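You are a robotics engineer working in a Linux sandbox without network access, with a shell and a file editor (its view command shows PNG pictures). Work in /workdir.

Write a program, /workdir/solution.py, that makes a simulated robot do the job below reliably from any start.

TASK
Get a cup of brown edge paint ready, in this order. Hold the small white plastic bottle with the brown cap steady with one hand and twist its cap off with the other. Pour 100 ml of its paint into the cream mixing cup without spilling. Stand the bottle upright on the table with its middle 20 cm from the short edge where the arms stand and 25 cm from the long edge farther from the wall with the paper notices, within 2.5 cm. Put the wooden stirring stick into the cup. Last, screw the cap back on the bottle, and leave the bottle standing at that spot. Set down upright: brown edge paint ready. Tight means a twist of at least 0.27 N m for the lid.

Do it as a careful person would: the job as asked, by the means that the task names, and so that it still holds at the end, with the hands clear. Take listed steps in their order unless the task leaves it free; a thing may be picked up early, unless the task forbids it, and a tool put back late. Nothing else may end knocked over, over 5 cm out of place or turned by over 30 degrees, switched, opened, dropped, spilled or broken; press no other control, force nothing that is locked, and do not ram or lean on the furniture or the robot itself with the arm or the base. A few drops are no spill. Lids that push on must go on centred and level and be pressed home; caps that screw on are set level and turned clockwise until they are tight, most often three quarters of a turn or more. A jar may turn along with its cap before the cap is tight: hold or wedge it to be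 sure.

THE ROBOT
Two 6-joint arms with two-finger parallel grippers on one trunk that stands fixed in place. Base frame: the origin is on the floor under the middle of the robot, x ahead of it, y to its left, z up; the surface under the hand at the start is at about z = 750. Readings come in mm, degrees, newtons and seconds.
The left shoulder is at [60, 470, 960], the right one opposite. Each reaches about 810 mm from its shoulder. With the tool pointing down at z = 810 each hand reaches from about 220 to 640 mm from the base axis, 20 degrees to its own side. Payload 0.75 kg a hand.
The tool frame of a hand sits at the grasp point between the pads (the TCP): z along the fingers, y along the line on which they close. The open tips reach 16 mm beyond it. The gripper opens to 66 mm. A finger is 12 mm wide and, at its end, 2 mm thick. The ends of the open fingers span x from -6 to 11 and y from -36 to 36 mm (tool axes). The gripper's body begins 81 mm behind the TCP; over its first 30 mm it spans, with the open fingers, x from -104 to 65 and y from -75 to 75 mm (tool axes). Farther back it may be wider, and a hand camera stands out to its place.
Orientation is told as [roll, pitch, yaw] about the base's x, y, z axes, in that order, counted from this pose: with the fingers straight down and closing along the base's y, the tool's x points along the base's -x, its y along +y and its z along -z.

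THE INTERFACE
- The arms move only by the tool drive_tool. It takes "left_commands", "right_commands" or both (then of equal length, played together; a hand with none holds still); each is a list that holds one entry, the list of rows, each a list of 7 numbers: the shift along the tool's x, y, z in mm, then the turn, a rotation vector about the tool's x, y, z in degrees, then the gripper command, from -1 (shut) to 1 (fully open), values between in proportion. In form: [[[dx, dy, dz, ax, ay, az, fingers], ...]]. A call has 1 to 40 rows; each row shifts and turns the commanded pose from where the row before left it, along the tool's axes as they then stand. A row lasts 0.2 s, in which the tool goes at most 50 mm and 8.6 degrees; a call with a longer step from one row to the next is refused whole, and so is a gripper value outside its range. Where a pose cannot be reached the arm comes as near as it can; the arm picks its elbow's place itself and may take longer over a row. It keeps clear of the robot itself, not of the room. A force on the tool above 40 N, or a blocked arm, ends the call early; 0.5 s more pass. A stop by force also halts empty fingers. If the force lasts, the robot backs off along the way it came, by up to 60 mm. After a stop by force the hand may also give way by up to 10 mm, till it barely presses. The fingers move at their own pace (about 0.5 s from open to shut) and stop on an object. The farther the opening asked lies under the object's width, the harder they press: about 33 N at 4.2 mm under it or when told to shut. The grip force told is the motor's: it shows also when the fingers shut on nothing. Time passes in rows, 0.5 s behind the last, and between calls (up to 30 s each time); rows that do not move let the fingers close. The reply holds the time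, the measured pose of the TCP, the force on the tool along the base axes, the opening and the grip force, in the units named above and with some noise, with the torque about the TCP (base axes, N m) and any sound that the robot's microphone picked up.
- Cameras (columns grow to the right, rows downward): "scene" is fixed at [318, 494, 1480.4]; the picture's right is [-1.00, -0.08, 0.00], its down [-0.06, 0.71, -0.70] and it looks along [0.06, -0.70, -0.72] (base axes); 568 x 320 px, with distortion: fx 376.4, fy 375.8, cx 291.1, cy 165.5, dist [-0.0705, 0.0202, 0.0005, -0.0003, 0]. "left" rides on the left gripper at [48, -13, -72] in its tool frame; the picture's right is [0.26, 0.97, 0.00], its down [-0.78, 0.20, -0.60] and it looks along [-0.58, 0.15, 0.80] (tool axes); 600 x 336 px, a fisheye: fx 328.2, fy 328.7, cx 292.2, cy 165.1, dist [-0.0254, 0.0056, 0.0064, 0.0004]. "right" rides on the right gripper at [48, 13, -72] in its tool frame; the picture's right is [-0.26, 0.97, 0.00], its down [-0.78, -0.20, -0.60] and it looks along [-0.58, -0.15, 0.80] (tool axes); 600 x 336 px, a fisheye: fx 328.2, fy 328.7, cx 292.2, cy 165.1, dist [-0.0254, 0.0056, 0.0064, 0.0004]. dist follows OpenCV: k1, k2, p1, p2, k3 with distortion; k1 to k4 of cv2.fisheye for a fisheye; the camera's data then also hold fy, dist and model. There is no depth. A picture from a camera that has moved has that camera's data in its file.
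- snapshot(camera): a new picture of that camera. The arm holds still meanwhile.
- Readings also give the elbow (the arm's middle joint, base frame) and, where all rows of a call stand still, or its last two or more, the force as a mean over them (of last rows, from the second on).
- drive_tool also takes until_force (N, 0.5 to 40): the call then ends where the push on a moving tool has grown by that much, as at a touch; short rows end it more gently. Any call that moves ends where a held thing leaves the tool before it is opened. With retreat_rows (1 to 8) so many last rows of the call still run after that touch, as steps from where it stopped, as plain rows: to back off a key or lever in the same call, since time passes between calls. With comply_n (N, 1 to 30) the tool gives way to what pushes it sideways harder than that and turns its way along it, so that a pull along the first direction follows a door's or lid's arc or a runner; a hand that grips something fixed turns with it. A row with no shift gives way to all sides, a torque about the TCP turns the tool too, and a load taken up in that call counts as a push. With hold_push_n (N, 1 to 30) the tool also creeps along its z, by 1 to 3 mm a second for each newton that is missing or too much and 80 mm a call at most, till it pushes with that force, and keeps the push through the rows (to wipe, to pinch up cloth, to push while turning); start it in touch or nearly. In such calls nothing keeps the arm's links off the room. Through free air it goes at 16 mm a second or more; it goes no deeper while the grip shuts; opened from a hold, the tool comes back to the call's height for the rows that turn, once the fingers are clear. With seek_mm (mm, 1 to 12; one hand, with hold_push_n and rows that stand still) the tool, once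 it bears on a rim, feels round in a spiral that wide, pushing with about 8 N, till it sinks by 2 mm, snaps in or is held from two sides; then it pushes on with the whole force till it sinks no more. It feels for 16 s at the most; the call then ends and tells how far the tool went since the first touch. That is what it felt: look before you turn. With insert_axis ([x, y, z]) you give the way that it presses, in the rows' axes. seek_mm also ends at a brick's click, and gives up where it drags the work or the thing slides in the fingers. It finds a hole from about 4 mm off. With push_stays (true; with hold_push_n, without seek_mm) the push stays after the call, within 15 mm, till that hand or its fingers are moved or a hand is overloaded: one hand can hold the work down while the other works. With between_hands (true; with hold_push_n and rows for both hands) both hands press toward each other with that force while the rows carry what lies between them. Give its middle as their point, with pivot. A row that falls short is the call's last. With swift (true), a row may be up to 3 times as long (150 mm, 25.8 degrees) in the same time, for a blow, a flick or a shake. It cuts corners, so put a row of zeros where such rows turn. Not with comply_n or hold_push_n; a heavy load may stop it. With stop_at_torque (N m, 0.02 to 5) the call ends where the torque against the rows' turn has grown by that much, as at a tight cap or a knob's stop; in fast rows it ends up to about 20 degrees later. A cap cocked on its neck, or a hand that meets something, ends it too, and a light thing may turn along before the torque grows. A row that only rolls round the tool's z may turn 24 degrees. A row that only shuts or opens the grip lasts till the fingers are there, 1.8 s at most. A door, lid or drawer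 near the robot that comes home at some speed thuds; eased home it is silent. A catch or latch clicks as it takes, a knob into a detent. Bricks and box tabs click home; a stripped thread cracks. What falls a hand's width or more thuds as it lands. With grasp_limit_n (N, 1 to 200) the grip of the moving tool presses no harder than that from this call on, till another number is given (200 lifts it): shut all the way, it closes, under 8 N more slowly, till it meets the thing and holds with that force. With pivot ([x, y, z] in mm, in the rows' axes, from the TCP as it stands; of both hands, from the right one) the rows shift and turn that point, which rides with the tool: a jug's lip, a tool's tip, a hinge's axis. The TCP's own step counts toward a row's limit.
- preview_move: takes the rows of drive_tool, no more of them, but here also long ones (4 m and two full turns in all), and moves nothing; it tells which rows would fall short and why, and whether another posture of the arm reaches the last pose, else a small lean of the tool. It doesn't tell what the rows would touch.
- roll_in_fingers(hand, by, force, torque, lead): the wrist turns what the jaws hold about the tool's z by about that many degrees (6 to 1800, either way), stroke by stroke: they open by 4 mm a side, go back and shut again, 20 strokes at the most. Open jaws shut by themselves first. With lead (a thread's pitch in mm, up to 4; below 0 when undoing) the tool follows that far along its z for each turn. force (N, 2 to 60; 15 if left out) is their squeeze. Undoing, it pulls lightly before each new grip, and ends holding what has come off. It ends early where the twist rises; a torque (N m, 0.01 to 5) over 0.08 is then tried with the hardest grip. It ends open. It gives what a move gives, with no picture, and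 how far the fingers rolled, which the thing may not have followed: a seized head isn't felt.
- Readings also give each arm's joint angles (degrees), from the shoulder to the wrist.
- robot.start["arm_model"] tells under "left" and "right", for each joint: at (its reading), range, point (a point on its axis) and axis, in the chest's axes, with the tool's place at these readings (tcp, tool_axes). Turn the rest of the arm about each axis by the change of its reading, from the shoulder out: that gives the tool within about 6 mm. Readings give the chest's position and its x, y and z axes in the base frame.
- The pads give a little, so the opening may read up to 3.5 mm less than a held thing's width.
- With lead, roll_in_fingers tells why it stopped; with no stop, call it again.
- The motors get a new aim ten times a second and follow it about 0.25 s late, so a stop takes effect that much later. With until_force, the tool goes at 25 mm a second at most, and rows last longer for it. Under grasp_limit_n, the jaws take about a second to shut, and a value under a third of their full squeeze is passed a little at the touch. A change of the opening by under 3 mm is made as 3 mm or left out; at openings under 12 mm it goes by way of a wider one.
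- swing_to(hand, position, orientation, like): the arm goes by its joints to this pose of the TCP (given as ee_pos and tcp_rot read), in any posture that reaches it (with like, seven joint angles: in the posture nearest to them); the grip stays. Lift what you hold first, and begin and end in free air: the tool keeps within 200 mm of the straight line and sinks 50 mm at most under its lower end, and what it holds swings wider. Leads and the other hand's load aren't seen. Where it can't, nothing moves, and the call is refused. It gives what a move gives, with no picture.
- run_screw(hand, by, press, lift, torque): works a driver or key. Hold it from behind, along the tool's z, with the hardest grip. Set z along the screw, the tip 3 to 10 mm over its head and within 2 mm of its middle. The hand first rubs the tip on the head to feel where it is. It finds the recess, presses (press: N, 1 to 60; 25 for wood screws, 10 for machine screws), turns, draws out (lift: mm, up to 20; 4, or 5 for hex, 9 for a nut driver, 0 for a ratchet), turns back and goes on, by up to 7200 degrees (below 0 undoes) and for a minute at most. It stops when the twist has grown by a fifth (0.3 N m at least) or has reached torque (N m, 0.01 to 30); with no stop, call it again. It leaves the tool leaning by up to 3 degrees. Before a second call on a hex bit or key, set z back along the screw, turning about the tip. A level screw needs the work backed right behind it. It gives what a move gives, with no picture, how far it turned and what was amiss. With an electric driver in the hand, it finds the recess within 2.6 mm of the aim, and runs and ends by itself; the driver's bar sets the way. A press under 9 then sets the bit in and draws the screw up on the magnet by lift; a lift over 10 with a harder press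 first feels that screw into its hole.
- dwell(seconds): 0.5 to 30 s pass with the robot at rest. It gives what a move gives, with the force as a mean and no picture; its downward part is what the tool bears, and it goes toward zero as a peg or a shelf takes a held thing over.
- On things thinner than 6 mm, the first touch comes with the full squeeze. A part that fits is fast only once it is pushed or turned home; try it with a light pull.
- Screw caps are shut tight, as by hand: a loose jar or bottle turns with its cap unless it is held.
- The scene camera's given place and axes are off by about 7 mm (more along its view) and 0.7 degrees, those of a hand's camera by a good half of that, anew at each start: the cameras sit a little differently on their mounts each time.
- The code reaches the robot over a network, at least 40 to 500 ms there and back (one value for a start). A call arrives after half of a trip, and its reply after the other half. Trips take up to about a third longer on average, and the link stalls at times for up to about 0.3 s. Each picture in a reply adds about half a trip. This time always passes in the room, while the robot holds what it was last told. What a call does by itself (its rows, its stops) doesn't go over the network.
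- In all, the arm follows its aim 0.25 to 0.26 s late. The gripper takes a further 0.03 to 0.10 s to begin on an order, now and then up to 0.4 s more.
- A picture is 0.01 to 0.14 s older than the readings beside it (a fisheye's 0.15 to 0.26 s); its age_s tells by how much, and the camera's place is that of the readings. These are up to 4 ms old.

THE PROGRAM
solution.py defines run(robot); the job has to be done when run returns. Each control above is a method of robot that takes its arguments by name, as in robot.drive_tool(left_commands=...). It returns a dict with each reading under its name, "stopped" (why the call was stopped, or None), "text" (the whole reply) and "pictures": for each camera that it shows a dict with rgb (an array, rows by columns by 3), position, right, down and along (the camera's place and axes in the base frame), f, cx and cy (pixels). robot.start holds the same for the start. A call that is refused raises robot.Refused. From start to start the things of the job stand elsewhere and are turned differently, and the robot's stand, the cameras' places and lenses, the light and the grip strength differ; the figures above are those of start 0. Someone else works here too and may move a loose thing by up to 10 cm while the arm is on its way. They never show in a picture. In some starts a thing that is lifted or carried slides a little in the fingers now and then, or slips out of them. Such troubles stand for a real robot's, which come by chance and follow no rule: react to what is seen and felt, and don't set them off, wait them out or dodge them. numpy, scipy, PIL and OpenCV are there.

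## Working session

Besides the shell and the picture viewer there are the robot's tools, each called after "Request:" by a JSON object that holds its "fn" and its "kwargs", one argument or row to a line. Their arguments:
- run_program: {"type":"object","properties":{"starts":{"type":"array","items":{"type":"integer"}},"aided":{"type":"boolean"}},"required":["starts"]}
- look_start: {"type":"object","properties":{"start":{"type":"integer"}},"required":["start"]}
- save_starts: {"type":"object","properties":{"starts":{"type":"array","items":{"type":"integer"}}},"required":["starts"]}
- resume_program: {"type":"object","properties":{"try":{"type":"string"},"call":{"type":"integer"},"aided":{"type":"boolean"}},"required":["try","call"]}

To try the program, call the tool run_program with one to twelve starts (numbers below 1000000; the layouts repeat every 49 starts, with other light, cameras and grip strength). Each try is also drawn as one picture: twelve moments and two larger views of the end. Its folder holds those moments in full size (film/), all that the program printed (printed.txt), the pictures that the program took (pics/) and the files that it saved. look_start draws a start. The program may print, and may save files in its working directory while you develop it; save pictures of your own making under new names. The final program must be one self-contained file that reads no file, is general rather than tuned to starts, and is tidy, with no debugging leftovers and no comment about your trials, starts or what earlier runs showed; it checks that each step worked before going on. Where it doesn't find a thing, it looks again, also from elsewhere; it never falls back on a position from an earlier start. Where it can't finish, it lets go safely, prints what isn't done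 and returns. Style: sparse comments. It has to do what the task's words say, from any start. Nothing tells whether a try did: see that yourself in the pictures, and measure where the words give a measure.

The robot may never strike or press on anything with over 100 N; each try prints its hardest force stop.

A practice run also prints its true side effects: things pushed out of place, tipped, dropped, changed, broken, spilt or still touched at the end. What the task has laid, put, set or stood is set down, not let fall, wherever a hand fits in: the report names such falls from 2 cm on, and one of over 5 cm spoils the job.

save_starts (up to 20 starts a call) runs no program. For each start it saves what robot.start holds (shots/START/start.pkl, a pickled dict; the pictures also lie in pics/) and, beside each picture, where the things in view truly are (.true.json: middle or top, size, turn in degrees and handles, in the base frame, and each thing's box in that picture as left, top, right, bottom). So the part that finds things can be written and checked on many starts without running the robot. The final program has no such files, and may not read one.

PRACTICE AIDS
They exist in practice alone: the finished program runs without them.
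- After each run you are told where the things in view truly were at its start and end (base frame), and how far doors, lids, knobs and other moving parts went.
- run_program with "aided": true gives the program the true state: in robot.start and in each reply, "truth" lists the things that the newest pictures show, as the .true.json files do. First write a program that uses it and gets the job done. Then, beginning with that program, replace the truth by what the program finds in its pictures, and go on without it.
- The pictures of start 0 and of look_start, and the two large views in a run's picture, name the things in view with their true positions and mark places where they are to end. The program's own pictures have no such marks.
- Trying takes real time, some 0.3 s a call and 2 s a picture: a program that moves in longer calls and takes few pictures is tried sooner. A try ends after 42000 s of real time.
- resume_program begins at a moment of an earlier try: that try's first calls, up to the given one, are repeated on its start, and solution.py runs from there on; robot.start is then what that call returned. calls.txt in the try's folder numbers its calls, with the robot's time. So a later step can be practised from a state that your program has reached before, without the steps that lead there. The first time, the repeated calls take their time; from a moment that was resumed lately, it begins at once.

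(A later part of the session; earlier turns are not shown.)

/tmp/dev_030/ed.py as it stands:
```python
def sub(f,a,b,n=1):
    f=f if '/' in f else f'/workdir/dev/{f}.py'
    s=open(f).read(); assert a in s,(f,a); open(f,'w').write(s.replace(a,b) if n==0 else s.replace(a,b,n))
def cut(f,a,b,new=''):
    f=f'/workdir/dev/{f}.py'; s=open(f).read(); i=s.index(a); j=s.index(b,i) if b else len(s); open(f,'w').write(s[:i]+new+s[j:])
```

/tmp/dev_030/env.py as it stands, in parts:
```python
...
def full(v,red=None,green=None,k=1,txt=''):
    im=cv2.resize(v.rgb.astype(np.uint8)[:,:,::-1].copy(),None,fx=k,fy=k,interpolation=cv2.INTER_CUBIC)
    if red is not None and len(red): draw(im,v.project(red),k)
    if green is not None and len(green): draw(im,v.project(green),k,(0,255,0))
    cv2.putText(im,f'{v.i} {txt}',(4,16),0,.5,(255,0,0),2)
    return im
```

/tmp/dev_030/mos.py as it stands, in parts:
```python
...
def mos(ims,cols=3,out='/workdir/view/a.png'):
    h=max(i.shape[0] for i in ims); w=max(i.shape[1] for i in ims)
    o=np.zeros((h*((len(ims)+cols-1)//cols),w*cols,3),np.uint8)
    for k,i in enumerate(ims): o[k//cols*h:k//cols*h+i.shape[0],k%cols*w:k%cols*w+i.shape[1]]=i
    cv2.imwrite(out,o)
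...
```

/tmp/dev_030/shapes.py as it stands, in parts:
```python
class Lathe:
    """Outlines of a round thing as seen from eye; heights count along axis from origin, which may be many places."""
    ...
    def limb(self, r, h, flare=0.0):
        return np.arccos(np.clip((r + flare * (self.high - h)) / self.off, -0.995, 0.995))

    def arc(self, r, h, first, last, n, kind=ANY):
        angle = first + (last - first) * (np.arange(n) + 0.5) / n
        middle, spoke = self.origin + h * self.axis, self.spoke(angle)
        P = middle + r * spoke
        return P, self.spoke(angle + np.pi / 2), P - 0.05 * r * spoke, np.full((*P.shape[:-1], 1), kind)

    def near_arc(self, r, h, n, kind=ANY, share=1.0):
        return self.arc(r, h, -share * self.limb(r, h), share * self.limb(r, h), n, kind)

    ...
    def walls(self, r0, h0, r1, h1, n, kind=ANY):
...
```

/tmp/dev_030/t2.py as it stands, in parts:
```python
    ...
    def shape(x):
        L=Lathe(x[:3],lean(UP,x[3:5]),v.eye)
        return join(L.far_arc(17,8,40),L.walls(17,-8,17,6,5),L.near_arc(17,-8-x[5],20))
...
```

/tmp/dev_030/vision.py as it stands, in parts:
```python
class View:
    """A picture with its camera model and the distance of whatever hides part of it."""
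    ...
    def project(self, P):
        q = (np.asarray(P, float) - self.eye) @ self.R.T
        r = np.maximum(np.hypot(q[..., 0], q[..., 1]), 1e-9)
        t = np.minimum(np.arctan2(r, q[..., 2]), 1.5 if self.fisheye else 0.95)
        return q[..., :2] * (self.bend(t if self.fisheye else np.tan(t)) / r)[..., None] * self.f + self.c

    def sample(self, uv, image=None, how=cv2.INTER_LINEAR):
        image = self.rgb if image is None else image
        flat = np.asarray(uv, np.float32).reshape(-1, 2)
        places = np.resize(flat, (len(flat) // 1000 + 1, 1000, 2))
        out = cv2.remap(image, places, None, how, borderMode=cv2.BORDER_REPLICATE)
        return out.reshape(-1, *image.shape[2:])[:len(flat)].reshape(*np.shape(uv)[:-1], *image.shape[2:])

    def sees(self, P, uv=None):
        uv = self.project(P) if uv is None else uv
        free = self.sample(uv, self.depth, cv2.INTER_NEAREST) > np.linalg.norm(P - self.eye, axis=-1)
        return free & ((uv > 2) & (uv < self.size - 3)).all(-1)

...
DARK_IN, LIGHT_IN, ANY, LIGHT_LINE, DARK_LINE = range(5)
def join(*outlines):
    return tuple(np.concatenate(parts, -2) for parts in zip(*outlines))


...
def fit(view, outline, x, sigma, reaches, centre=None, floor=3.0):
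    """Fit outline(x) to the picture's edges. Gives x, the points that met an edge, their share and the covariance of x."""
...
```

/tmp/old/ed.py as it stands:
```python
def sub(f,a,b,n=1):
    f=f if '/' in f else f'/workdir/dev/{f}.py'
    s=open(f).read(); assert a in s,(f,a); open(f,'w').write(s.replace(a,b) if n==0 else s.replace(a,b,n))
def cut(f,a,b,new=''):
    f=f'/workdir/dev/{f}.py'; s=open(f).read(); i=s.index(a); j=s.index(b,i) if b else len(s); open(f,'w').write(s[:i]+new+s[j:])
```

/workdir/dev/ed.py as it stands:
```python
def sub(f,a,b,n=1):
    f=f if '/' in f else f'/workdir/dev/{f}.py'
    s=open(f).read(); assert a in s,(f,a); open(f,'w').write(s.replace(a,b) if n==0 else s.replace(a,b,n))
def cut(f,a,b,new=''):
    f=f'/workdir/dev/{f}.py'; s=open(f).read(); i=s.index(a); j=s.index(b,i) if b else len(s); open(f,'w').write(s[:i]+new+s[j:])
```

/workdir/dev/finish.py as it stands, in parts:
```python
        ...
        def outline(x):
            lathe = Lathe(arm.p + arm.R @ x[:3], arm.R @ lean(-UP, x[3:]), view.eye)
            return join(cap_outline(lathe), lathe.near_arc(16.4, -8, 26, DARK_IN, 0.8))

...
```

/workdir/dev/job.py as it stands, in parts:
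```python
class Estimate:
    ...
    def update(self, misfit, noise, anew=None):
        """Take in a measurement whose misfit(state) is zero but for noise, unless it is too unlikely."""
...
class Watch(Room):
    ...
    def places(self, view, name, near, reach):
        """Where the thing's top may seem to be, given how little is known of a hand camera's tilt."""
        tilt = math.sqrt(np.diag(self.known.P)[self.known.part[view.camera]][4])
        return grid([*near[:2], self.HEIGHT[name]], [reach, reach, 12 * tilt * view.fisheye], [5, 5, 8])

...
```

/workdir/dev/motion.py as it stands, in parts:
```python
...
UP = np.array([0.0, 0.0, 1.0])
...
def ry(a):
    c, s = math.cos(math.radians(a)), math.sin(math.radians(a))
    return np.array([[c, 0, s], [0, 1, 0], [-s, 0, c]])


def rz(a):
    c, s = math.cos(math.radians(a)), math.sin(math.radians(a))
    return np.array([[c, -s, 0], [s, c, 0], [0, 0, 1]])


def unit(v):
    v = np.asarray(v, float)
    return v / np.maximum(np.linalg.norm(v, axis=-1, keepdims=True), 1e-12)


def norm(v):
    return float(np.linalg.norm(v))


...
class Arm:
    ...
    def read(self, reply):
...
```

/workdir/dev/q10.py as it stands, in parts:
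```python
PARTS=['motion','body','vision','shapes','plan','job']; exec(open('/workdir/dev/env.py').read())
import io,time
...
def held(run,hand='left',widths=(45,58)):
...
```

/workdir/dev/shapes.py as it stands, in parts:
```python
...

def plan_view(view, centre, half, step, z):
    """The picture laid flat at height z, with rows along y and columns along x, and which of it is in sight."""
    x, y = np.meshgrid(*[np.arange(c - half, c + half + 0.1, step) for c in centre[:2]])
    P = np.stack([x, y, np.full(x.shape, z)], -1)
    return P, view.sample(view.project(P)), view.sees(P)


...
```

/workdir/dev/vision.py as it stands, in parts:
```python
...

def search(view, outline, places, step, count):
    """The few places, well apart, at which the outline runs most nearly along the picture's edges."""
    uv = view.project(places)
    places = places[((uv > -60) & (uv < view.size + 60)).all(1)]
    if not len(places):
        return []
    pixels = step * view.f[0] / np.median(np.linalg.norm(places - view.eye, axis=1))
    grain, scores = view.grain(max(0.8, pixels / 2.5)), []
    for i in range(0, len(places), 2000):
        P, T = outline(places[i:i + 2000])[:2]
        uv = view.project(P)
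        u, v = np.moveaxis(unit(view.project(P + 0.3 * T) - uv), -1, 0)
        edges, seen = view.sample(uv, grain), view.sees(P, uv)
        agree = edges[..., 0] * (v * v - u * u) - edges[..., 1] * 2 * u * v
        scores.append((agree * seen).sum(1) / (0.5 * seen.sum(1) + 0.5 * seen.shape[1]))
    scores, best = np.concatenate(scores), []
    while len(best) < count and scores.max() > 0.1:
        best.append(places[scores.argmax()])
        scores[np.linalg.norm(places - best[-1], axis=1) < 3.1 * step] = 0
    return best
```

View /workdir/view/a.png

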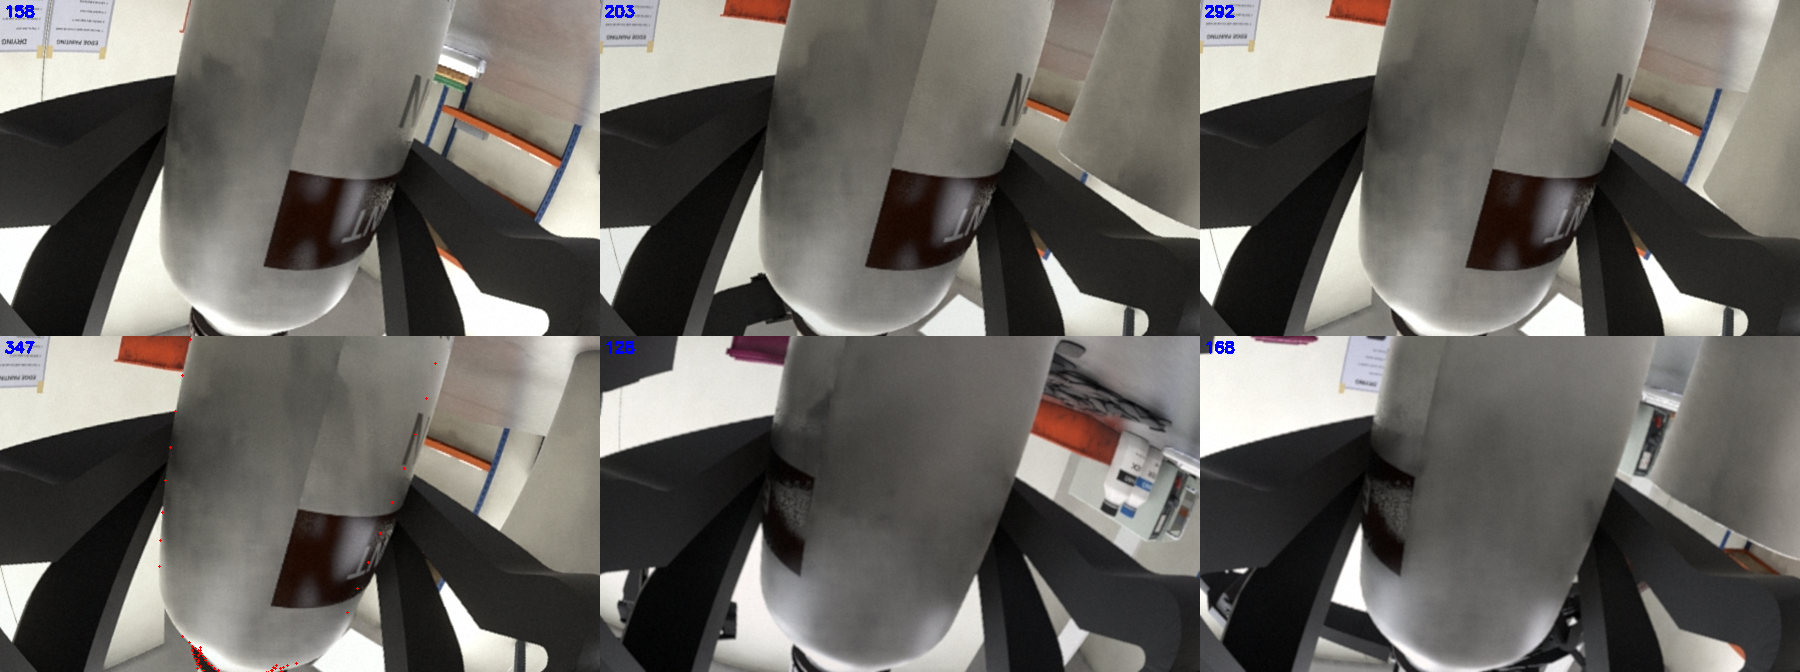

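```bash
cd /workdir; cat > /tmp/e1.py <<'EOF'
import sys; sys.path.insert(0,'/workdir/dev')
from ed import *
sub('shapes','''def plan_view(''','''def find_held(view, outline, shifts, turns):
    """How a held thing has slid along the tool's x and z and turned about its y; outline takes these three, and a shift along y."""
    grain, scores = view.grain(2.5), []
    for x in itertools.product(shifts, shifts, turns):
        P, T = outline([*x, 0])[:2]
        scores.append((agreement(view, grain, P, T), x))
    fits = [fit(view, outline, [*x, 0], [6, 6, 5, 1], (10, 5, 3, 2)) for _, x in sorted(scores)[-5:]]
    return max(fits, key=lambda found: found.met.sum())


def held_bottle_outline(lathe):
    """The bottle as a hand's camera sees it from close by and from below."""
    wall, cone = lathe.limb(28, -46), lathe.limb(27.4, -42, -0.6)
    return join(lathe.walls(28, -130, 28, -47, 20), lathe.arc(27.8, -44.5, cone, wall, 12), lathe.arc(27.8, -44.5, -cone, -wall, 12),
                lathe.walls(27.4, -42, 15.4, -22, 4), lathe.near_arc(16.4, -17, 12, DARK_IN))


def plan_view(''')
sub('vision','''        P, T = outline(places[i:i + 2000])[:2]
        uv = view.project(P)
        u, v = np.moveaxis(unit(view.project(P + 0.3 * T) - uv), -1, 0)
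        edges, seen = view.sample(uv, grain), view.sees(P, uv)
        agree = edges[..., 0] * (v * v - u * u) - edges[..., 1] * 2 * u * v
        scores.append((agree * seen).sum(1) / (0.5 * seen.sum(1) + 0.5 * seen.shape[1]))
''','''        scores.append(agreement(view, grain, *outline(places[i:i + 2000])[:2]))
''')
sub('vision','''def search(''','''def agreement(view, grain, P, T):
    """How nearly an outline runs along the picture's edges."""
    uv = view.project(P)
    u, v = np.moveaxis(unit(view.project(P + 0.3 * T) - uv), -1, 0)
    edges, seen = view.sample(uv, grain), view.sees(P, uv)
    agree = edges[..., 0] * (v * v - u * u) - edges[..., 1] * 2 * u * v
    return (agree * seen).sum(-1) / (0.5 * seen.sum(-1) + 0.5 * seen.shape[-1])


def search(''')
sub('vision','''    """The few places, well apart, at which the outline runs most nearly along the picture's edges."""''','''    """The few places, well apart, at which the outline agrees best with the picture."""''')
EOF
python /tmp/e1.py
cat > dev/q11.py <<'EOF'
src=open('/workdir/dev/q10.py').read().split("def in_hand")[0]; exec(src)
ims=[]
for run in sys.argv[1:]:
    for v,a,T in held(run):
        if 'bottle' not in T: continue
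        c=(np.array(T['bottle']['centre'])-a.p)@a.R
        up=UP@a.R; m0=72*up+np.array([0,0,-2.]); t0=time.time()
        def pose_(x): return ry(x[2])@m0+[x[0],x[3],x[1]],ry(x[2])@up
        def ol(x): return held_bottle_outline(Lathe(*pose_(x),v.eye))
        f=find_held(v,ol,np.arange(-20,21,4),(-10,-5,0,5,10))
        m,ax=pose_(f.x)
        print(run[4:],v.i,'true',c.round(),T['bottle'].get('tilt'),'| fit',(m-74*ax).round(1),f.x.round(1),round(f.share,2),f.met.sum(),np.sqrt(np.diag(f.spread)).round(1),round(time.time()-t0,1))
        ims.append(full(v,ol(f.x)[0]))
mos(ims[:9],3)
EOF
python dev/q11.py 032_start4925 032_start4928 032_start4933 032_start4909 032_start4912 032_start4915 032_start4936 032_start4944
```

```text
start4925 59 true [ 2. -4.  0.] 0 | fit [-13.5  -0.9  11.9] [-15.5  13.5  -0.7  -0.9] 0.67 50 [1.1 0.4 0.8 0.1] 0.2
start4925 106 true [17. -3. 11.] 8 | fit [11.2  1.4 13.3] [ 9.1 14.5 -7.9  1.4] 0.68 46 [0.7 0.3 1.  0.1] 0.2
start4925 181 true [17. -4. 10.] 7 | fit [14.   0.7 11.6] [11.9 12.9 -5.1  0.7] 0.64 42 [0.8 0.4 0.8 0.2] 0.3
start4925 214 true [ 2. -4. -2.] 0 | fit [-2.8  0.2 -0.6] [-4.7  1.   1.1  0.2] 0.62 44 [0.8 0.3 0.5 0.1] 0.2
start4925 219 true [ 1. -4. -2.] 0 | fit [-2.6  0.3 -0.4] [-4.5  1.1  0.6  0.3] 0.76 54 [0.8 0.3 0.4 0.1] 0.2
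start4925 308 true [ 1. -4. -1.] 0 | fit [-3.5  0.5  0.4] [-5.4  2.   0.8  0.5] 0.77 55 [0.8 0.3 0.4 0.1] 0.2
start4928 158 true [ 2. -6. -2.] 0 | fit [-1.6  0.7 -0.4] [-3.5  1.2  0.6  0.7] 0.68 41 [0.7 0.2 0.4 0.1] 0.2
start4928 203 true [ 2. -5. -2.] 0 | fit [-3.1  0.5 -1.1] [-5.   0.5  1.3  0.5] 0.61 37 [0.7 0.2 0.4 0.1] 0.3
start4928 292 true [ 3. -5. -3.] 0 | fit [-1.7  0.7 -0.3] [-3.7  1.2 -1.3  0.7] 0.64 38 [0.7 0.2 0.5 0.1] 0.2
start4928 347 true [ 2. -6. -2.] 0 | fit [-3.2  1.   2. ] [-5.3  3.3 -6.8  1. ] 0.5 30 [0.8 0.2 0.8 0.1] 0.3
start4933 128 true [2. 6. 3.] 0 | fit [-0.4  0.2 -1.3] [-2.3  0.2  0.4  0.2] 0.66 39 [0.7 0.2 0.5 0.1] 0.3
start4933 168 true [2. 5. 3.] 1 | fit [ 0.1  0.2 -1.5] [-1.8 -0.   0.7  0.2] 0.6 35 [0.7 0.2 0.4 0.1] 0.3
start4933 255 true [ 1. -1.  5.] 0 | fit [-0.2  0.2 -1.5] [-2.2 -0.   0.9  0.2] 0.57 34 [0.8 0.2 0.4 0.2] 0.2
start4933 326 true [-8. -1.  6.] 0 | fit [-9.6 -0.  -0.6] [-11.5   1.    0.7  -0. ] 0.6 35 [1.  0.2 0.4 0.2] 0.2
start4909 53 true [ 0. -3.  3.] 0 | fit [-3.1  0.8 -0.3] [-5.1  1.4  0.4  0.8] 0.76 54 [0.8 0.3 0.4 0.1] 0.2
start4909 98 true [ 0. -3.  3.] 1 | fit [-4.5  0.6 -0.8] [-6.5  0.9  0.8  0.7] 0.81 57 [0.8 0.2 0.4 0.1] 0.2
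start4909 186 true [ 0. -2.  4.] 0 | fit [-3.2  0.8 -0.4] [-5.2  1.3 -0.1  0.8] 0.72 51 [0.8 0.3 0.4 0.2] 0.3
start4909 266 true [ 4. -4.  2.] 0 | fit [-0.1  0.6 -0.9] [-2.   0.8  0.8  0.6] 0.74 51 [0.9 0.3 0.5 0.2] 0.2
start4912 88 true [ 3. -1.  1.] 1 | fit [ 0.3  0.4 -0. ] [-1.7  1.5 -0.6  0.4] 0.74 51 [0.8 0.2 0.5 0.1] 0.2
start4912 125 true [ 7. -2.  1.] 3 | fit [1.5 0.5 0.2] [-0.5  1.6 -2.2  0.5] 0.68 45 [0.9 0.2 0.5 0.1] 0.2
start4912 204 true [ 9. -2.  2.] 5 | fit [9.2 0.2 0.9] [ 7.1  2.2 -6.1  0.2] 0.64 42 [0.8 0.2 0.6 0.2] 0.2
start4912 280 true [ 1. -2.  0.] 0 | fit [-2.5 -0.2 -1. ] [-4.4  0.5  0.4 -0.2] 0.67 45 [0.8 0.2 0.4 0.1] 0.2
start4915 72 true [ 1.  6. -5.] 0 | fit [-5.1  0.9  0. ] [-7.   1.6  1.   0.9] 0.76 49 [0.6 0.2 0.4 0.1] 0.3
start4915 113 true [ 1.  4. -5.] 1 | fit [-18.7  -1.6   4.5] [-20.2   6.4  14.3  -1.6] 0.47 34 [1.3 0.4 0.8 0.2] 0.3
start4915 184 true [12.  8.  2.] 5 | fit [6.7 0.9 3.1] [ 4.6  4.4 -6.   0.9] 0.55 34 [0.7 0.2 0.6 0.1] 0.3
start4915 261 true [ 3.  8. -0.] 0 | fit [-2.4  0.4  0.7] [-4.3  2.3  1.1  0.4] 0.7 45 [0.7 0.2 0.5 0.1] 0.2
start4936 61 true [ 1. -0. -2.] 1 | fit [-3.   1.3  0.3] [-4.9  2.   0.6  1.3] 0.76 54 [0.8 0.2 0.4 0.1] 0.3
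start4936 106 true [ 0.  0. -2.] 1 | fit [-3.2  0.8  0.4] [-5.2  2.1  1.2  0.8] 0.77 55 [0.8 0.2 0.4 0.1] 0.2
start4936 197 true [ 0. -0. -2.] 0 | fit [-3.3  0.9  0.8] [-5.3  2.4  0.1  0.9] 0.67 48 [0.8 0.3 0.4 0.2] 0.2
start4944 61 true [1. 4. 0.] 0 | fit [-2.3  0.4 -0.6] [-4.2  0.9  1.6  0.4] 0.72 50 [0.8 0.2 0.5 0.1] 0.3
start4944 97 true [1. 3. 2.] 2 | fit [-2.2  0.6 -1. ] [-4.   0.6  3.3  0.6] 0.65 44 [0.9 0.2 0.5 0.1] 0.3
start4944 178 true [1. 3. 2.] 0 | fit [-1.6  0.5 -0.8] [-3.5  0.8  0.9  0.5] 0.69 46 [0.8 0.2 0.5 0.1] 0.2
start4944 250 true [1. 3. 4.] 0 | fit [-2.2  0.6  1.4] [-4.2  3.1  0.5  0.6] 0.75 53 [0.8 0.2 0.5 0.1] 0.3
```

View /workdir/view/a.png

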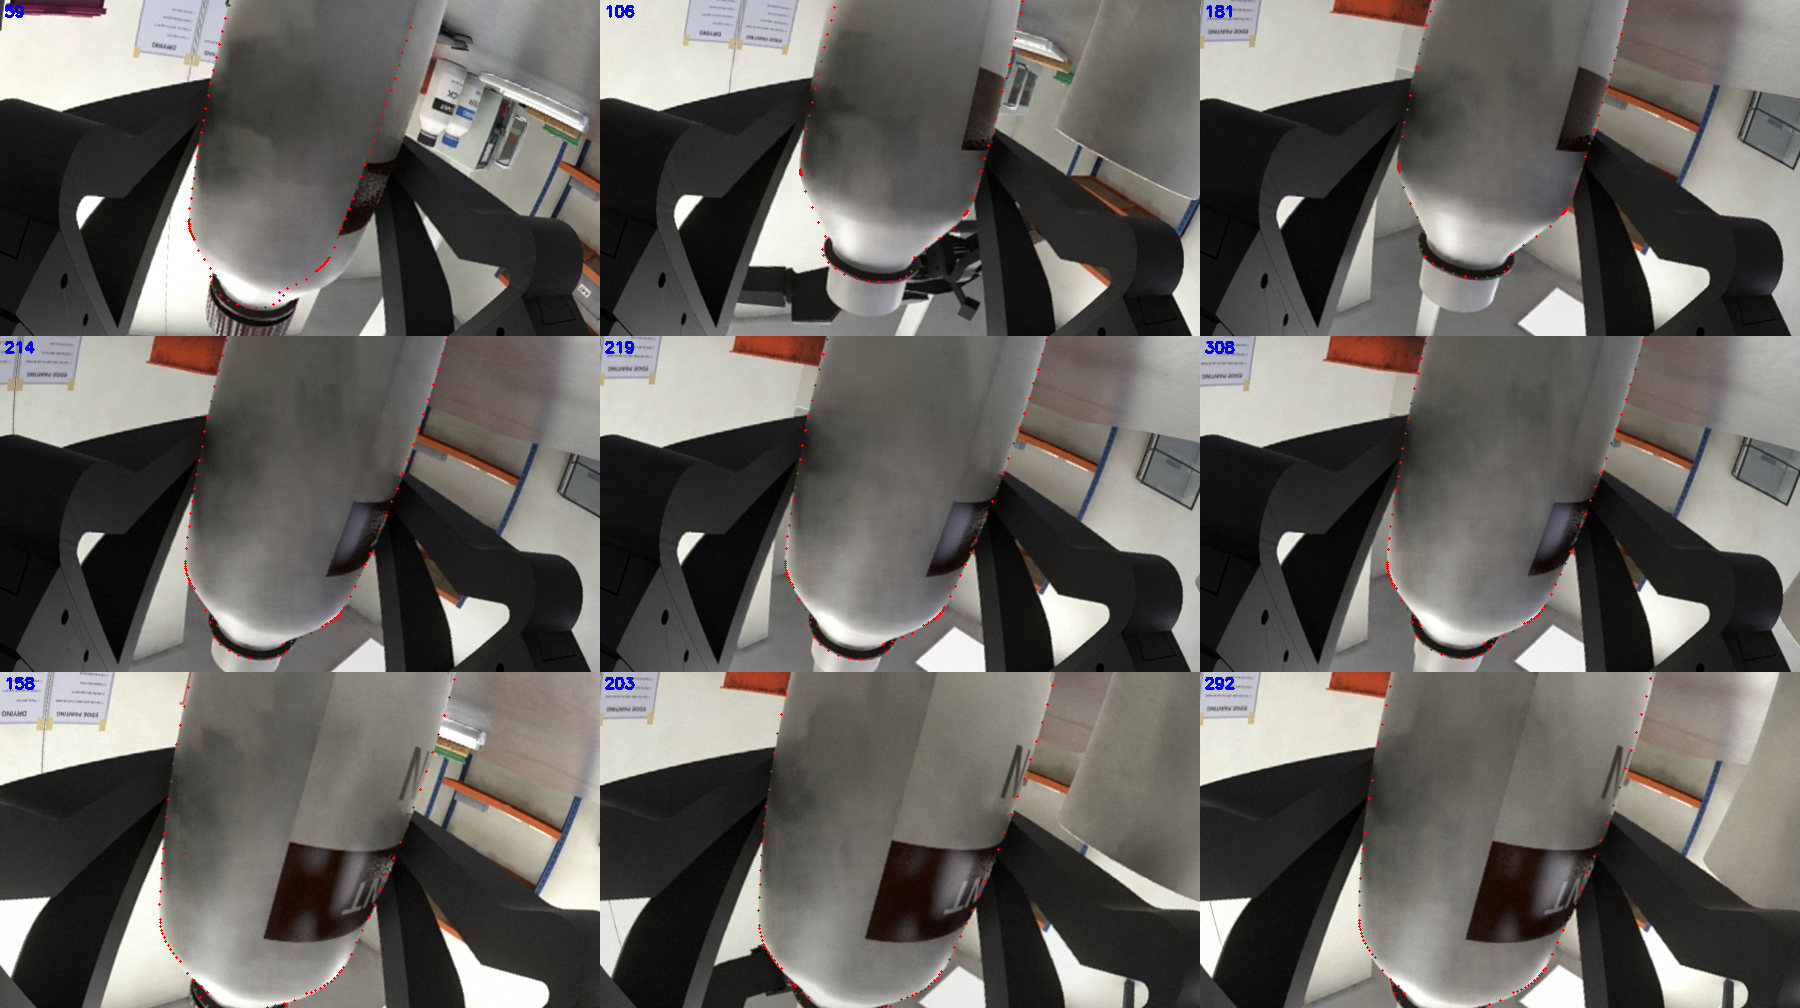

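```bash
cd /workdir; cat > /tmp/cache.py <<'EOF'
src=open('/workdir/dev/q10.py').read().split("def in_hand")[0]; exec(src)
out=[]
for d in sorted(glob.glob('/workdir/runs/03[02]_*')+glob.glob('/workdir/runs/02[89]_*')):
    try:
        for v,a,T in held(os.path.basename(d)):
            if 'bottle' in T: out.append((os.path.basename(d)[9:],v.__dict__,a.R.copy(),(np.array(T['bottle']['centre'])-a.p)@a.R,T['bottle'].get('tilt')))
    except Exception as e: print(d,repr(e)[:80])
pickle.dump(out,open('/tmp/held.pkl','wb')); print(len(out))
EOF
python /tmp/cache.py
cat > dev/q11.py <<'EOF'
PARTS=['motion','body','vision','shapes']; exec(open('/workdir/dev/env.py').read())
import time
D=pickle.load(open('/tmp/held.pkl','rb'))
def mk(d,hide):
    v=View.__new__(View); v.__dict__.update(d)
    if not hide: v.depth=np.full_like(v.depth,1e4)
    return v
def outl(lathe,r,h):
    wall, cone = lathe.limb(28, -46), lathe.limb(r, h, (15.4-r)/(-22-h))
    return join(lathe.walls(28, -130, 28, -47, 20), lathe.arc(r, h, cone, wall, 10), lathe.arc(r, h, -cone, -wall, 10),
                lathe.walls(r, h, 15.4, -22, 4), lathe.near_arc(16.4, -17, 12, DARK_IN))
for hide in (1,0):
  for r,h in((27.8,-44.5),(27.5,-42),(27.2,-41),(27,-40),(26.5,-39)):
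    E=[]
    for name,d,R,c,tilt in D:
        v=mk(d,hide); up=UP@R; m0=72*up+np.array([0,0,-2.])
        def ol(x): return outl(Lathe(ry(x[2])@m0+[x[0],x[3],x[1]],ry(x[2])@up,v.eye),r,h)
        if tilt>2: continue
        f=fit(v,ol,[c[0]-2,0,0,0],[6,6,5,1],(10,5,3,2)); cen=ry(f.x[2])@(m0-74*up)+[f.x[0],0,f.x[1]]
        E.append([*(cen-c)[::2],f.x[2],f.met.sum(),f.share])
    E=np.array(E); print(hide,r,h,len(E),np.median(E,0),1.5*np.median(np.abs(E-np.median(E,0)),0))
EOF
python dev/q11.py
```

```text
85
1 27.8 -44.5 77 [-3.16 -0.92  0.68 42.    0.65] [1.55 3.41 0.66 7.5  0.11]
1 27.5 -42 77 [-1.88 -0.84  0.27 35.    0.57] [1.83 3.42 0.9  4.5  0.09]
1 27.2 -41 77 [-0.96 -0.79  0.14 35.    0.58] [1.75 3.53 0.81 6.   0.07]
1 27 -40 77 [-0.07 -0.9   0.18 33.    0.53] [1.62 3.52 0.9  4.5  0.06]
1 26.5 -39 77 [ 0.67 -0.98 -0.16 33.    0.53] [1.39 3.64 1.04 4.5  0.06]
0 27.8 -44.5 77 [-2.57 -1.1   0.63 50.    0.7 ] [1.47 3.47 0.76 7.5  0.09]
0 27.5 -42 77 [-0.86 -1.04  0.18 46.    0.63] [1.54 3.58 0.79 6.   0.07]
0 27.2 -41 77 [-0.63 -0.99  0.07 46.    0.64] [1.61 3.56 0.81 7.5  0.09]
0 27 -40 77 [ 0.14 -0.79 -0.02 44.    0.6 ] [1.53 3.56 0.95 6.   0.08]
0 26.5 -39 77 [ 0.41 -0.93 -0.31 45.    0.61] [1.26 3.65 1.06 6.   0.07]
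```

```bash
cd /workdir; cat > /tmp/e2.py <<'EOF'
import sys; sys.path.insert(0,'/workdir/dev')
from ed import *
cut('shapes','def find_held(','def plan_view(','''def find_slide(view, outline):
    """How far a held thing has slid along the tool's x and z and turned about its y, with a small shift along y, or None."""
    grain, starts = view.grain(2.5), itertools.product(range(-8, 25, 4), range(-16, 17, 4), range(-12, 13, 6), [0])
    starts = sorted(starts, key=lambda x: -agreement(view, grain, *outline(x)[:2]))[:8]
    fits = [fit(view, outline, x, [6, 6, 5, 1], (10, 5, 3, 2)) for x in [np.zeros(4), *starts]]
    best = max(fits, key=lambda found: found.share - 0.005 * norm(found.x) + 0.01 * min(found.x[0], 0))
    find_slide.last = best.x, best.share, fits[0].x, fits[0].share  #D
    return best.x if best.share > 0.5 else None


def slid(x, point, axis):
    return ry(x[2]) @ point + [x[0], x[3], x[1]], ry(x[2]) @ axis


def held_bottle_outline(lathe):
    """The bottle as a hand's camera sees it from close by and from below."""
    wall, cone = lathe.limb(28, -46), lathe.limb(27.6, -43, -0.58)
    return join(lathe.walls(28, -130, 28, -47, 20), lathe.arc(27.6, -43, cone, wall, 7), lathe.arc(27.6, -43, -cone, -wall, 7),
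                lathe.walls(27.4, -42, 15.4, -22, 5), lathe.near_arc(16.4, -17, 14, DARK_IN))


''')
EOF
python /tmp/e2.py
cat > dev/q11.py <<'EOF'
PARTS=['motion','body','vision','shapes']; exec(open('/workdir/dev/env.py').read())
import time
D=pickle.load(open('/tmp/held.pkl','rb')); ims=[]; E=[]
for name,d,R,c,tilt in D:
    v=View.__new__(View); v.__dict__.update(d); v.depth=np.full_like(v.depth,1e4)
    up=UP@R; m0=72*up+np.array([0,0,-2.]); t0=time.time()
    ol=lambda x: held_bottle_outline(Lathe(*slid(x,m0,up),v.eye))
    x=find_slide(v,ol); L=find_slide.last
    m,ax=slid(L[0],m0,up); cen=m-74*ax; E.append([*(cen-c)[::2],L[0][2],L[1]])
    if x is None or abs(cen[0]-c[0])>4 or abs(cen[2])>3 or abs(x[2])>2.5 or tilt>2:
        print(name,v.i,'true',c.round(),tilt,'| fit',cen.round(1),L[0].round(1),round(L[1],2),L[2].round(1),round(L[3],2),round(time.time()-t0,1))
        ims.append(full(v,ol(L[0])[0],txt=name))
E=np.array(E); print(np.median(E,0),1.5*np.median(np.abs(E-np.median(E,0)),0),np.percentile(E[:,3],[0,10,50]))
mos(ims[:12],3)
EOF
python dev/q11.py
```

```text
10036 53 true [ 5.  2. -0.] 0 | fit [0.8 0.9 0.8] [-1.2  2.5 -0.7  0.9] 0.81 [-1.2  2.5 -0.7  0.9] 0.81 0.2
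10036 163 true [ 5.  3. -1.] 1 | fit [0.6 0.4 1.2] [-1.4  2.9 -0.6  0.4] 0.73 [-0.9  1.8  1.2  0.7] 0.64 0.2
1041 71 true [ 4. -2.  4.] 1 | fit [1.4 0.1 3.5] [-0.6  5.  -1.8  0.1] 0.75 [-1.   4.8 -1.2  0.2] 0.69 0.2
1041 112 true [10. -3.  8.] 9 | fit [10.4 -0.1  8.5] [  8.1   9.3 -18.2  -0. ] 0.61 [-1.3 -0.9 -0.9  0.4] 0.47 0.2
1041 180 true [10. -3.  8.] 11 | fit [9.8 0.3 9. ] [  7.5   9.7 -20.9   0.3] 0.63 [-0.5  1.7  0.1  0.5] 0.46 0.2
6073 49 true [ 4. -0.  2.] 0 | fit [ 3.3  0.2 -3.8] [ 1.4 -2.1  0.4  0.1] 0.8 [ 1.4 -2.2  0.3  0.1] 0.77 0.2
6073 56 true [ 6.  1. -2.] 2 | fit [ 4.5  0.1 -6.9] [ 2.4 -5.2 -1.2  0.1] 0.64 [ 1.3 -4.9 -0.1  0. ] 0.55 0.2
6073 102 true [ 5.  5. -1.] 0 | fit [ 5.2  0.2 -6.6] [ 3.2 -4.9 -0.6  0.2] 0.65 [ 3.2 -4.9 -0.6  0.2] 0.65 0.2
6073 170 true [ 4. -0. -0.] 1 | fit [ 3.1 -0.4 -5.5] [ 1.2 -3.8 -0.3 -0.4] 0.7 [ 1.2 -3.8 -0.3 -0.4] 0.7 0.2
6073 283 true [ 1. -1.  4.] 2 | fit [-1.2  0.3 -2.3] [-3.  -0.6  3.9  0.3] 0.6 [-1.1 -0.7  3.4  0.2] 0.56 0.2
8029 59 true [ 15.   4. -11.] 0 | fit [12.5  0.2 -6.7] [10.5 -5.  -0.2  0.2] 0.66 [ 7.  -3.2 -0.3  0.7] 0.64 0.2
8029 110 true [ 14.   3. -11.] 1 | fit [11.5  0.7 -6. ] [ 9.4 -4.3 -1.6  0.7] 0.76 [ 9.7 -4.3 -1.8  0.7] 0.72 0.2
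8029 197 true [ 15.   4. -10.] 1 | fit [10.7  1.1 -5.6] [ 8.6 -3.9 -1.9  1. ] 0.74 [ 8.7 -3.9 -1.9  1. ] 0.74 0.2
8029 273 true [ 22.   4. -13.] 0 | fit [20.5  0.4 -9.6] [18.5 -7.9 -0.3  0.4] 0.65 [ 6.8 -2.6 -0.6 -1. ] 0.5 0.2
8029 313 true [ 22.   4. -13.] 1 | fit [ 20.1   0.4 -10.1] [18.1 -8.3 -0.4  0.4] 0.7 [ 4.8 -2.2 -2.2 -1.2] 0.51 0.2
9056 101 true [ 5.  4. -5.] 2 | fit [ 3.3  0.1 -2.7] [ 1.3 -1.1 -3.8  0.1] 0.62 [ 1.6 -2.4 -0.6  0.3] 0.6 0.2
9056 170 true [-1.  4. -6.] 3 | fit [ 7.7  0.1 -3.8] [ 5.7 -2.2 -1.2  0.2] 0.55 [ 6.  -2.2 -1.1  0.1] 0.46 0.2
9056 281 true [2. 4. 0.] 2 | fit [-2.4  0.1  0.3] [-4.3  2.1  3.1  0.1] 0.83 [-4.3  2.   3.2  0.1] 0.81 0.2
4912 125 true [ 7. -2.  1.] 3 | fit [ 8.4 -0.2  0.3] [ 6.4  1.7 -3.2 -0.2] 0.74 [ 4.2  1.  -3.4 -0.2] 0.72 0.2
4912 204 true [ 9. -2.  2.] 5 | fit [10.4 -0.   0.5] [ 8.3  1.8 -6.5 -0. ] 0.63 [ 8.4  1.7 -6.4 -0.1] 0.55 0.2
4915 72 true [ 1.  6. -5.] 0 | fit [-4.1  0.9  0.1] [-6.1  1.7  1.   0.8] 0.68 [-6.1  1.6  1.1  0.8] 0.58 0.2
4915 113 true [ 1.  4. -5.] 1 | fit [-4.3  0.9 -0.1] [-6.2  1.4  1.5  0.9] 0.77 [-6.2  1.4  1.5  0.9] 0.76 0.2
4915 184 true [12.  8.  2.] 5 | fit [7.5 0.4 3.3] [ 5.4  4.5 -7.5  0.4] 0.66 [ 5.8  3.2 -4.1  0.6] 0.6 0.2
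4915 261 true [ 3.  8. -0.] 0 | fit [-0.9  0.4  0.9] [-2.8  2.5  0.8  0.4] 0.73 [-2.6  2.4  0.8  0.4] 0.73 0.2
4925 106 true [17. -3. 11.] 8 | fit [13.5  1.3 13.5] [ 11.3  14.6 -11.4   1.3] 0.6 [ 2.2  1.6 -0.9  1.6] 0.29 0.2
4925 181 true [17. -4. 10.] 7 | fit [16.   0.5 11.3] [13.9 12.6 -6.4  0.5] 0.58 [ 2.6  0.8 -1.8 -0.1] 0.3 0.2
[-1.89 -0.44  0.06  0.72] [1.43 3.22 0.99 0.08] [0.55 0.62 0.72]
```

```bash
cd /workdir; sed -i "s/^    if x is None or .*/    if name in('1041','4925') or name=='9056' and v.i==170:/" dev/q11.py; sed -i 's/ims\[:12\]/ims[:6]/' dev/q11.py; python dev/q11.py | cut -c1-120
```

```text
1041 71 true [ 4. -2.  4.] 1 | fit [1.4 0.1 3.5] [-0.6  5.  -1.8  0.1] 0.75 [-1.   4.8 -1.2  0.2] 0.69 0.2
1041 112 true [10. -3.  8.] 9 | fit [10.4 -0.1  8.5] [  8.1   9.3 -18.2  -0. ] 0.61 [-1.3 -0.9 -0.9  0.4] 0.47 0.2
1041 180 true [10. -3.  8.] 11 | fit [9.8 0.3 9. ] [  7.5   9.7 -20.9   0.3] 0.63 [-0.5  1.7  0.1  0.5] 0.46 0.2
9056 170 true [-1.  4. -6.] 3 | fit [ 7.7  0.1 -3.8] [ 5.7 -2.2 -1.2  0.2] 0.55 [ 6.  -2.2 -1.1  0.1] 0.46 0.2
4925 59 true [ 2. -4.  0.] 0 | fit [-0.4  1.   0.8] [-2.3  2.3  0.4  1. ] 0.88 [-2.3  2.3  0.4  1. ] 0.88 0.2
4925 106 true [17. -3. 11.] 8 | fit [13.5  1.3 13.5] [ 11.3  14.6 -11.4   1.3] 0.6 [ 2.2  1.6 -0.9  1.6] 0.29 0.2
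4925 181 true [17. -4. 10.] 7 | fit [16.   0.5 11.3] [13.9 12.6 -6.4  0.5] 0.58 [ 2.6  0.8 -1.8 -0.1] 0.3 0.2
4925 214 true [ 2. -4. -2.] 0 | fit [-0.3  0.2 -0.6] [-2.3  0.9  0.2  0.2] 0.75 [-2.3  0.9  0.2  0.2] 0.75 0.2
4925 219 true [ 1. -4. -2.] 0 | fit [-0.6  0.2  0.1] [-2.6  1.5 -1.2  0.1] 0.84 [-1.9  0.9 -0.3  0.2] 0.79 0.2
4925 308 true [ 1. -4. -1.] 0 | fit [-1.   0.4  0.3] [-3.   1.8 -0.   0.4] 0.8 [-3.   1.8 -0.   0.4] 0.79 0.2
[-1.89 -0.44  0.06  0.72] [1.43 3.22 0.99 0.08] [0.55 0.62 0.72]
```

View /workdir/view/a.png

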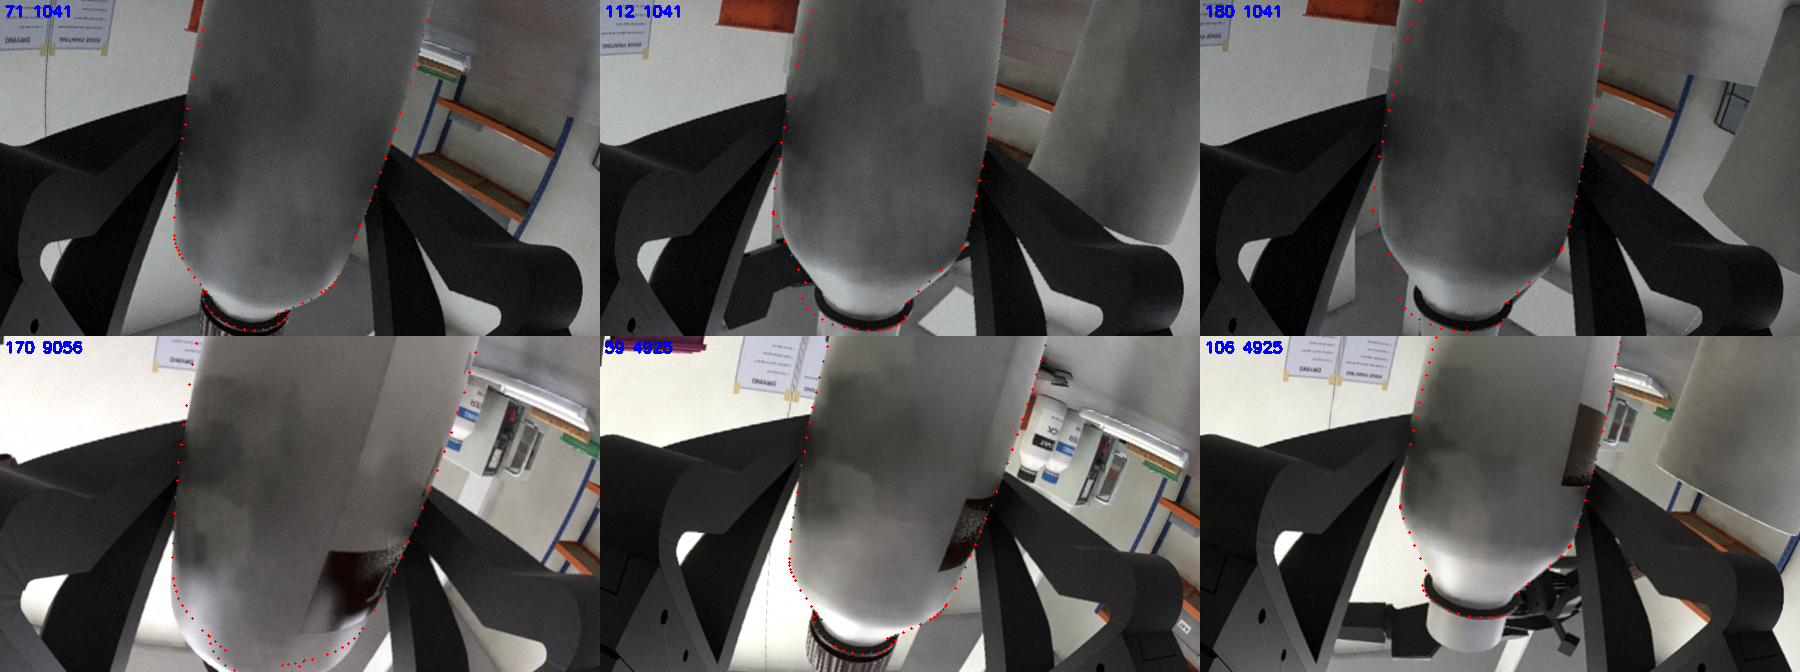

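```bash
cd /workdir; cat > /tmp/e2.py <<'EOF'
import sys; sys.path.insert(0,'/workdir/dev')
from ed import *
cut('shapes','def find_slide(','def plan_view(','''def slid(x, point, axis):
    """A held thing's point and axis after a shift and a turn in the plane of the pads, and a little give across it."""
    turn = ry(x[2]) @ rz(x[4])
    return turn @ point + [x[0], x[3], x[1]], turn @ axis


def find_slide(view, outline):
    """The slide at which a held thing's outline fits best, or None."""
    grain, fits = view.grain(2.5), []
    for turn in (-12, -6, 0, 6, 12):
        starts = sorted(itertools.product(range(-8, 25, 3), range(-15, 16, 3), [turn], [0], [0]), key=lambda x: -agreement(view, grain, *outline(x)[:2]))
        fits += [fit(view, outline, x, [6, 6, 4, 1, 1], (8, 5, 3, 2)) for x in (*starts[:3], [0, 0, turn / 2, 0, 0])]
    best = max(fits, key=lambda found: found.share - 0.005 * norm(found.x) + 0.01 * min(found.x[0], 0))
    find_slide.last = best.x, best.share  #D
    return best.x if best.share > 0.55 else None


def held_bottle_outline(lathe):
    """The bottle as a hand's camera sees it from close by and from below."""
    wall, cone = lathe.limb(28, -46), lathe.limb(27.6, -43, -0.58)
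    return join(lathe.walls(28, -120, 28, -47, 16), lathe.arc(27.6, -43, cone, wall, 6), lathe.arc(27.6, -43, -cone, -wall, 6),
                lathe.walls(27.4, -42, 15.4, -22, 5), lathe.near_arc(16.4, -17, 20, DARK_IN))


''')
EOF
python /tmp/e2.py
cat > dev/q11.py <<'EOF'
PARTS=['motion','body','vision','shapes']; exec(open('/workdir/dev/env.py').read())
import time
D=pickle.load(open('/tmp/held.pkl','rb')); ims=[]; E=[]
for name,d,R,c,tilt in D:
    v=View.__new__(View); v.__dict__.update(d); v.depth=np.full_like(v.depth,1e4)
    up=UP@R; m0=72*up+np.array([0,0,-2.]); t0=time.time()
    ol=lambda x: held_bottle_outline(Lathe(*slid(x,m0,up),v.eye))
    x=find_slide(v,ol); L=find_slide.last
    m,ax=slid(L[0],m0,up); cen=m-74*ax; E.append([*(cen-c)[::2],L[0][2],L[1]])
    if x is None or abs(cen[0]-c[0]+2)>3.5 or abs(x[2])>3.5 or tilt>2:
        print(name,v.i,'true',c.round(),tilt,'| fit',cen.round(1),L[0].round(1),round(L[1],2),round(time.time()-t0,1))
        ims.append(full(v,ol(L[0])[0],txt=name))
E=np.array(E); print(np.median(E,0),1.5*np.median(np.abs(E-np.median(E,0)),0),np.percentile(E[:,3],[0,10,50]))
mos(ims[:9],3)
EOF
python dev/q11.py
```

```text
1041 112 true [10. -3.  8.] 9 | fit [ 8.1 -0.4  6.1] [ 6.   7.3 -9.  -0.2 -4.1] 0.65 0.4
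1041 180 true [10. -3.  8.] 11 | fit [ 8.1 -0.3  6.2] [  5.9   7.3 -10.6  -0.1  -4.8] 0.62 0.4
9056 170 true [-1.  4. -6.] 3 | fit [ 4.7  0.  -2.1] [ 2.6 -0.5 -2.8 -0.   1.4] 0.65 0.4
4912 125 true [ 7. -2.  1.] 3 | fit [ 6.2 -0.2 -0.5] [ 4.2  0.9 -3.2 -0.2 -0.2] 0.83 0.4
4912 204 true [ 9. -2.  2.] 5 | fit [ 9.2 -0.1  0. ] [ 7.1  1.4 -5.2 -0.1 -0.6] 0.72 0.4
4915 184 true [12.  8.  2.] 5 | fit [8.6 0.7 2. ] [ 6.5  3.3 -5.5  0.7  0.6] 0.69 0.4
4925 106 true [17. -3. 11.] 8 | fit [14.6  0.3 11.6] [12.5 12.9 -7.4  0.4 -2. ] 0.65 0.4
4925 181 true [17. -4. 10.] 7 | fit [15.   0.5 10.8] [12.9 12.1 -6.2  0.5 -0.1] 0.59 0.4
[-1.78 -0.77 -0.28  0.76] [1.11 3.22 0.88 0.06] [0.59 0.67 0.76]
```

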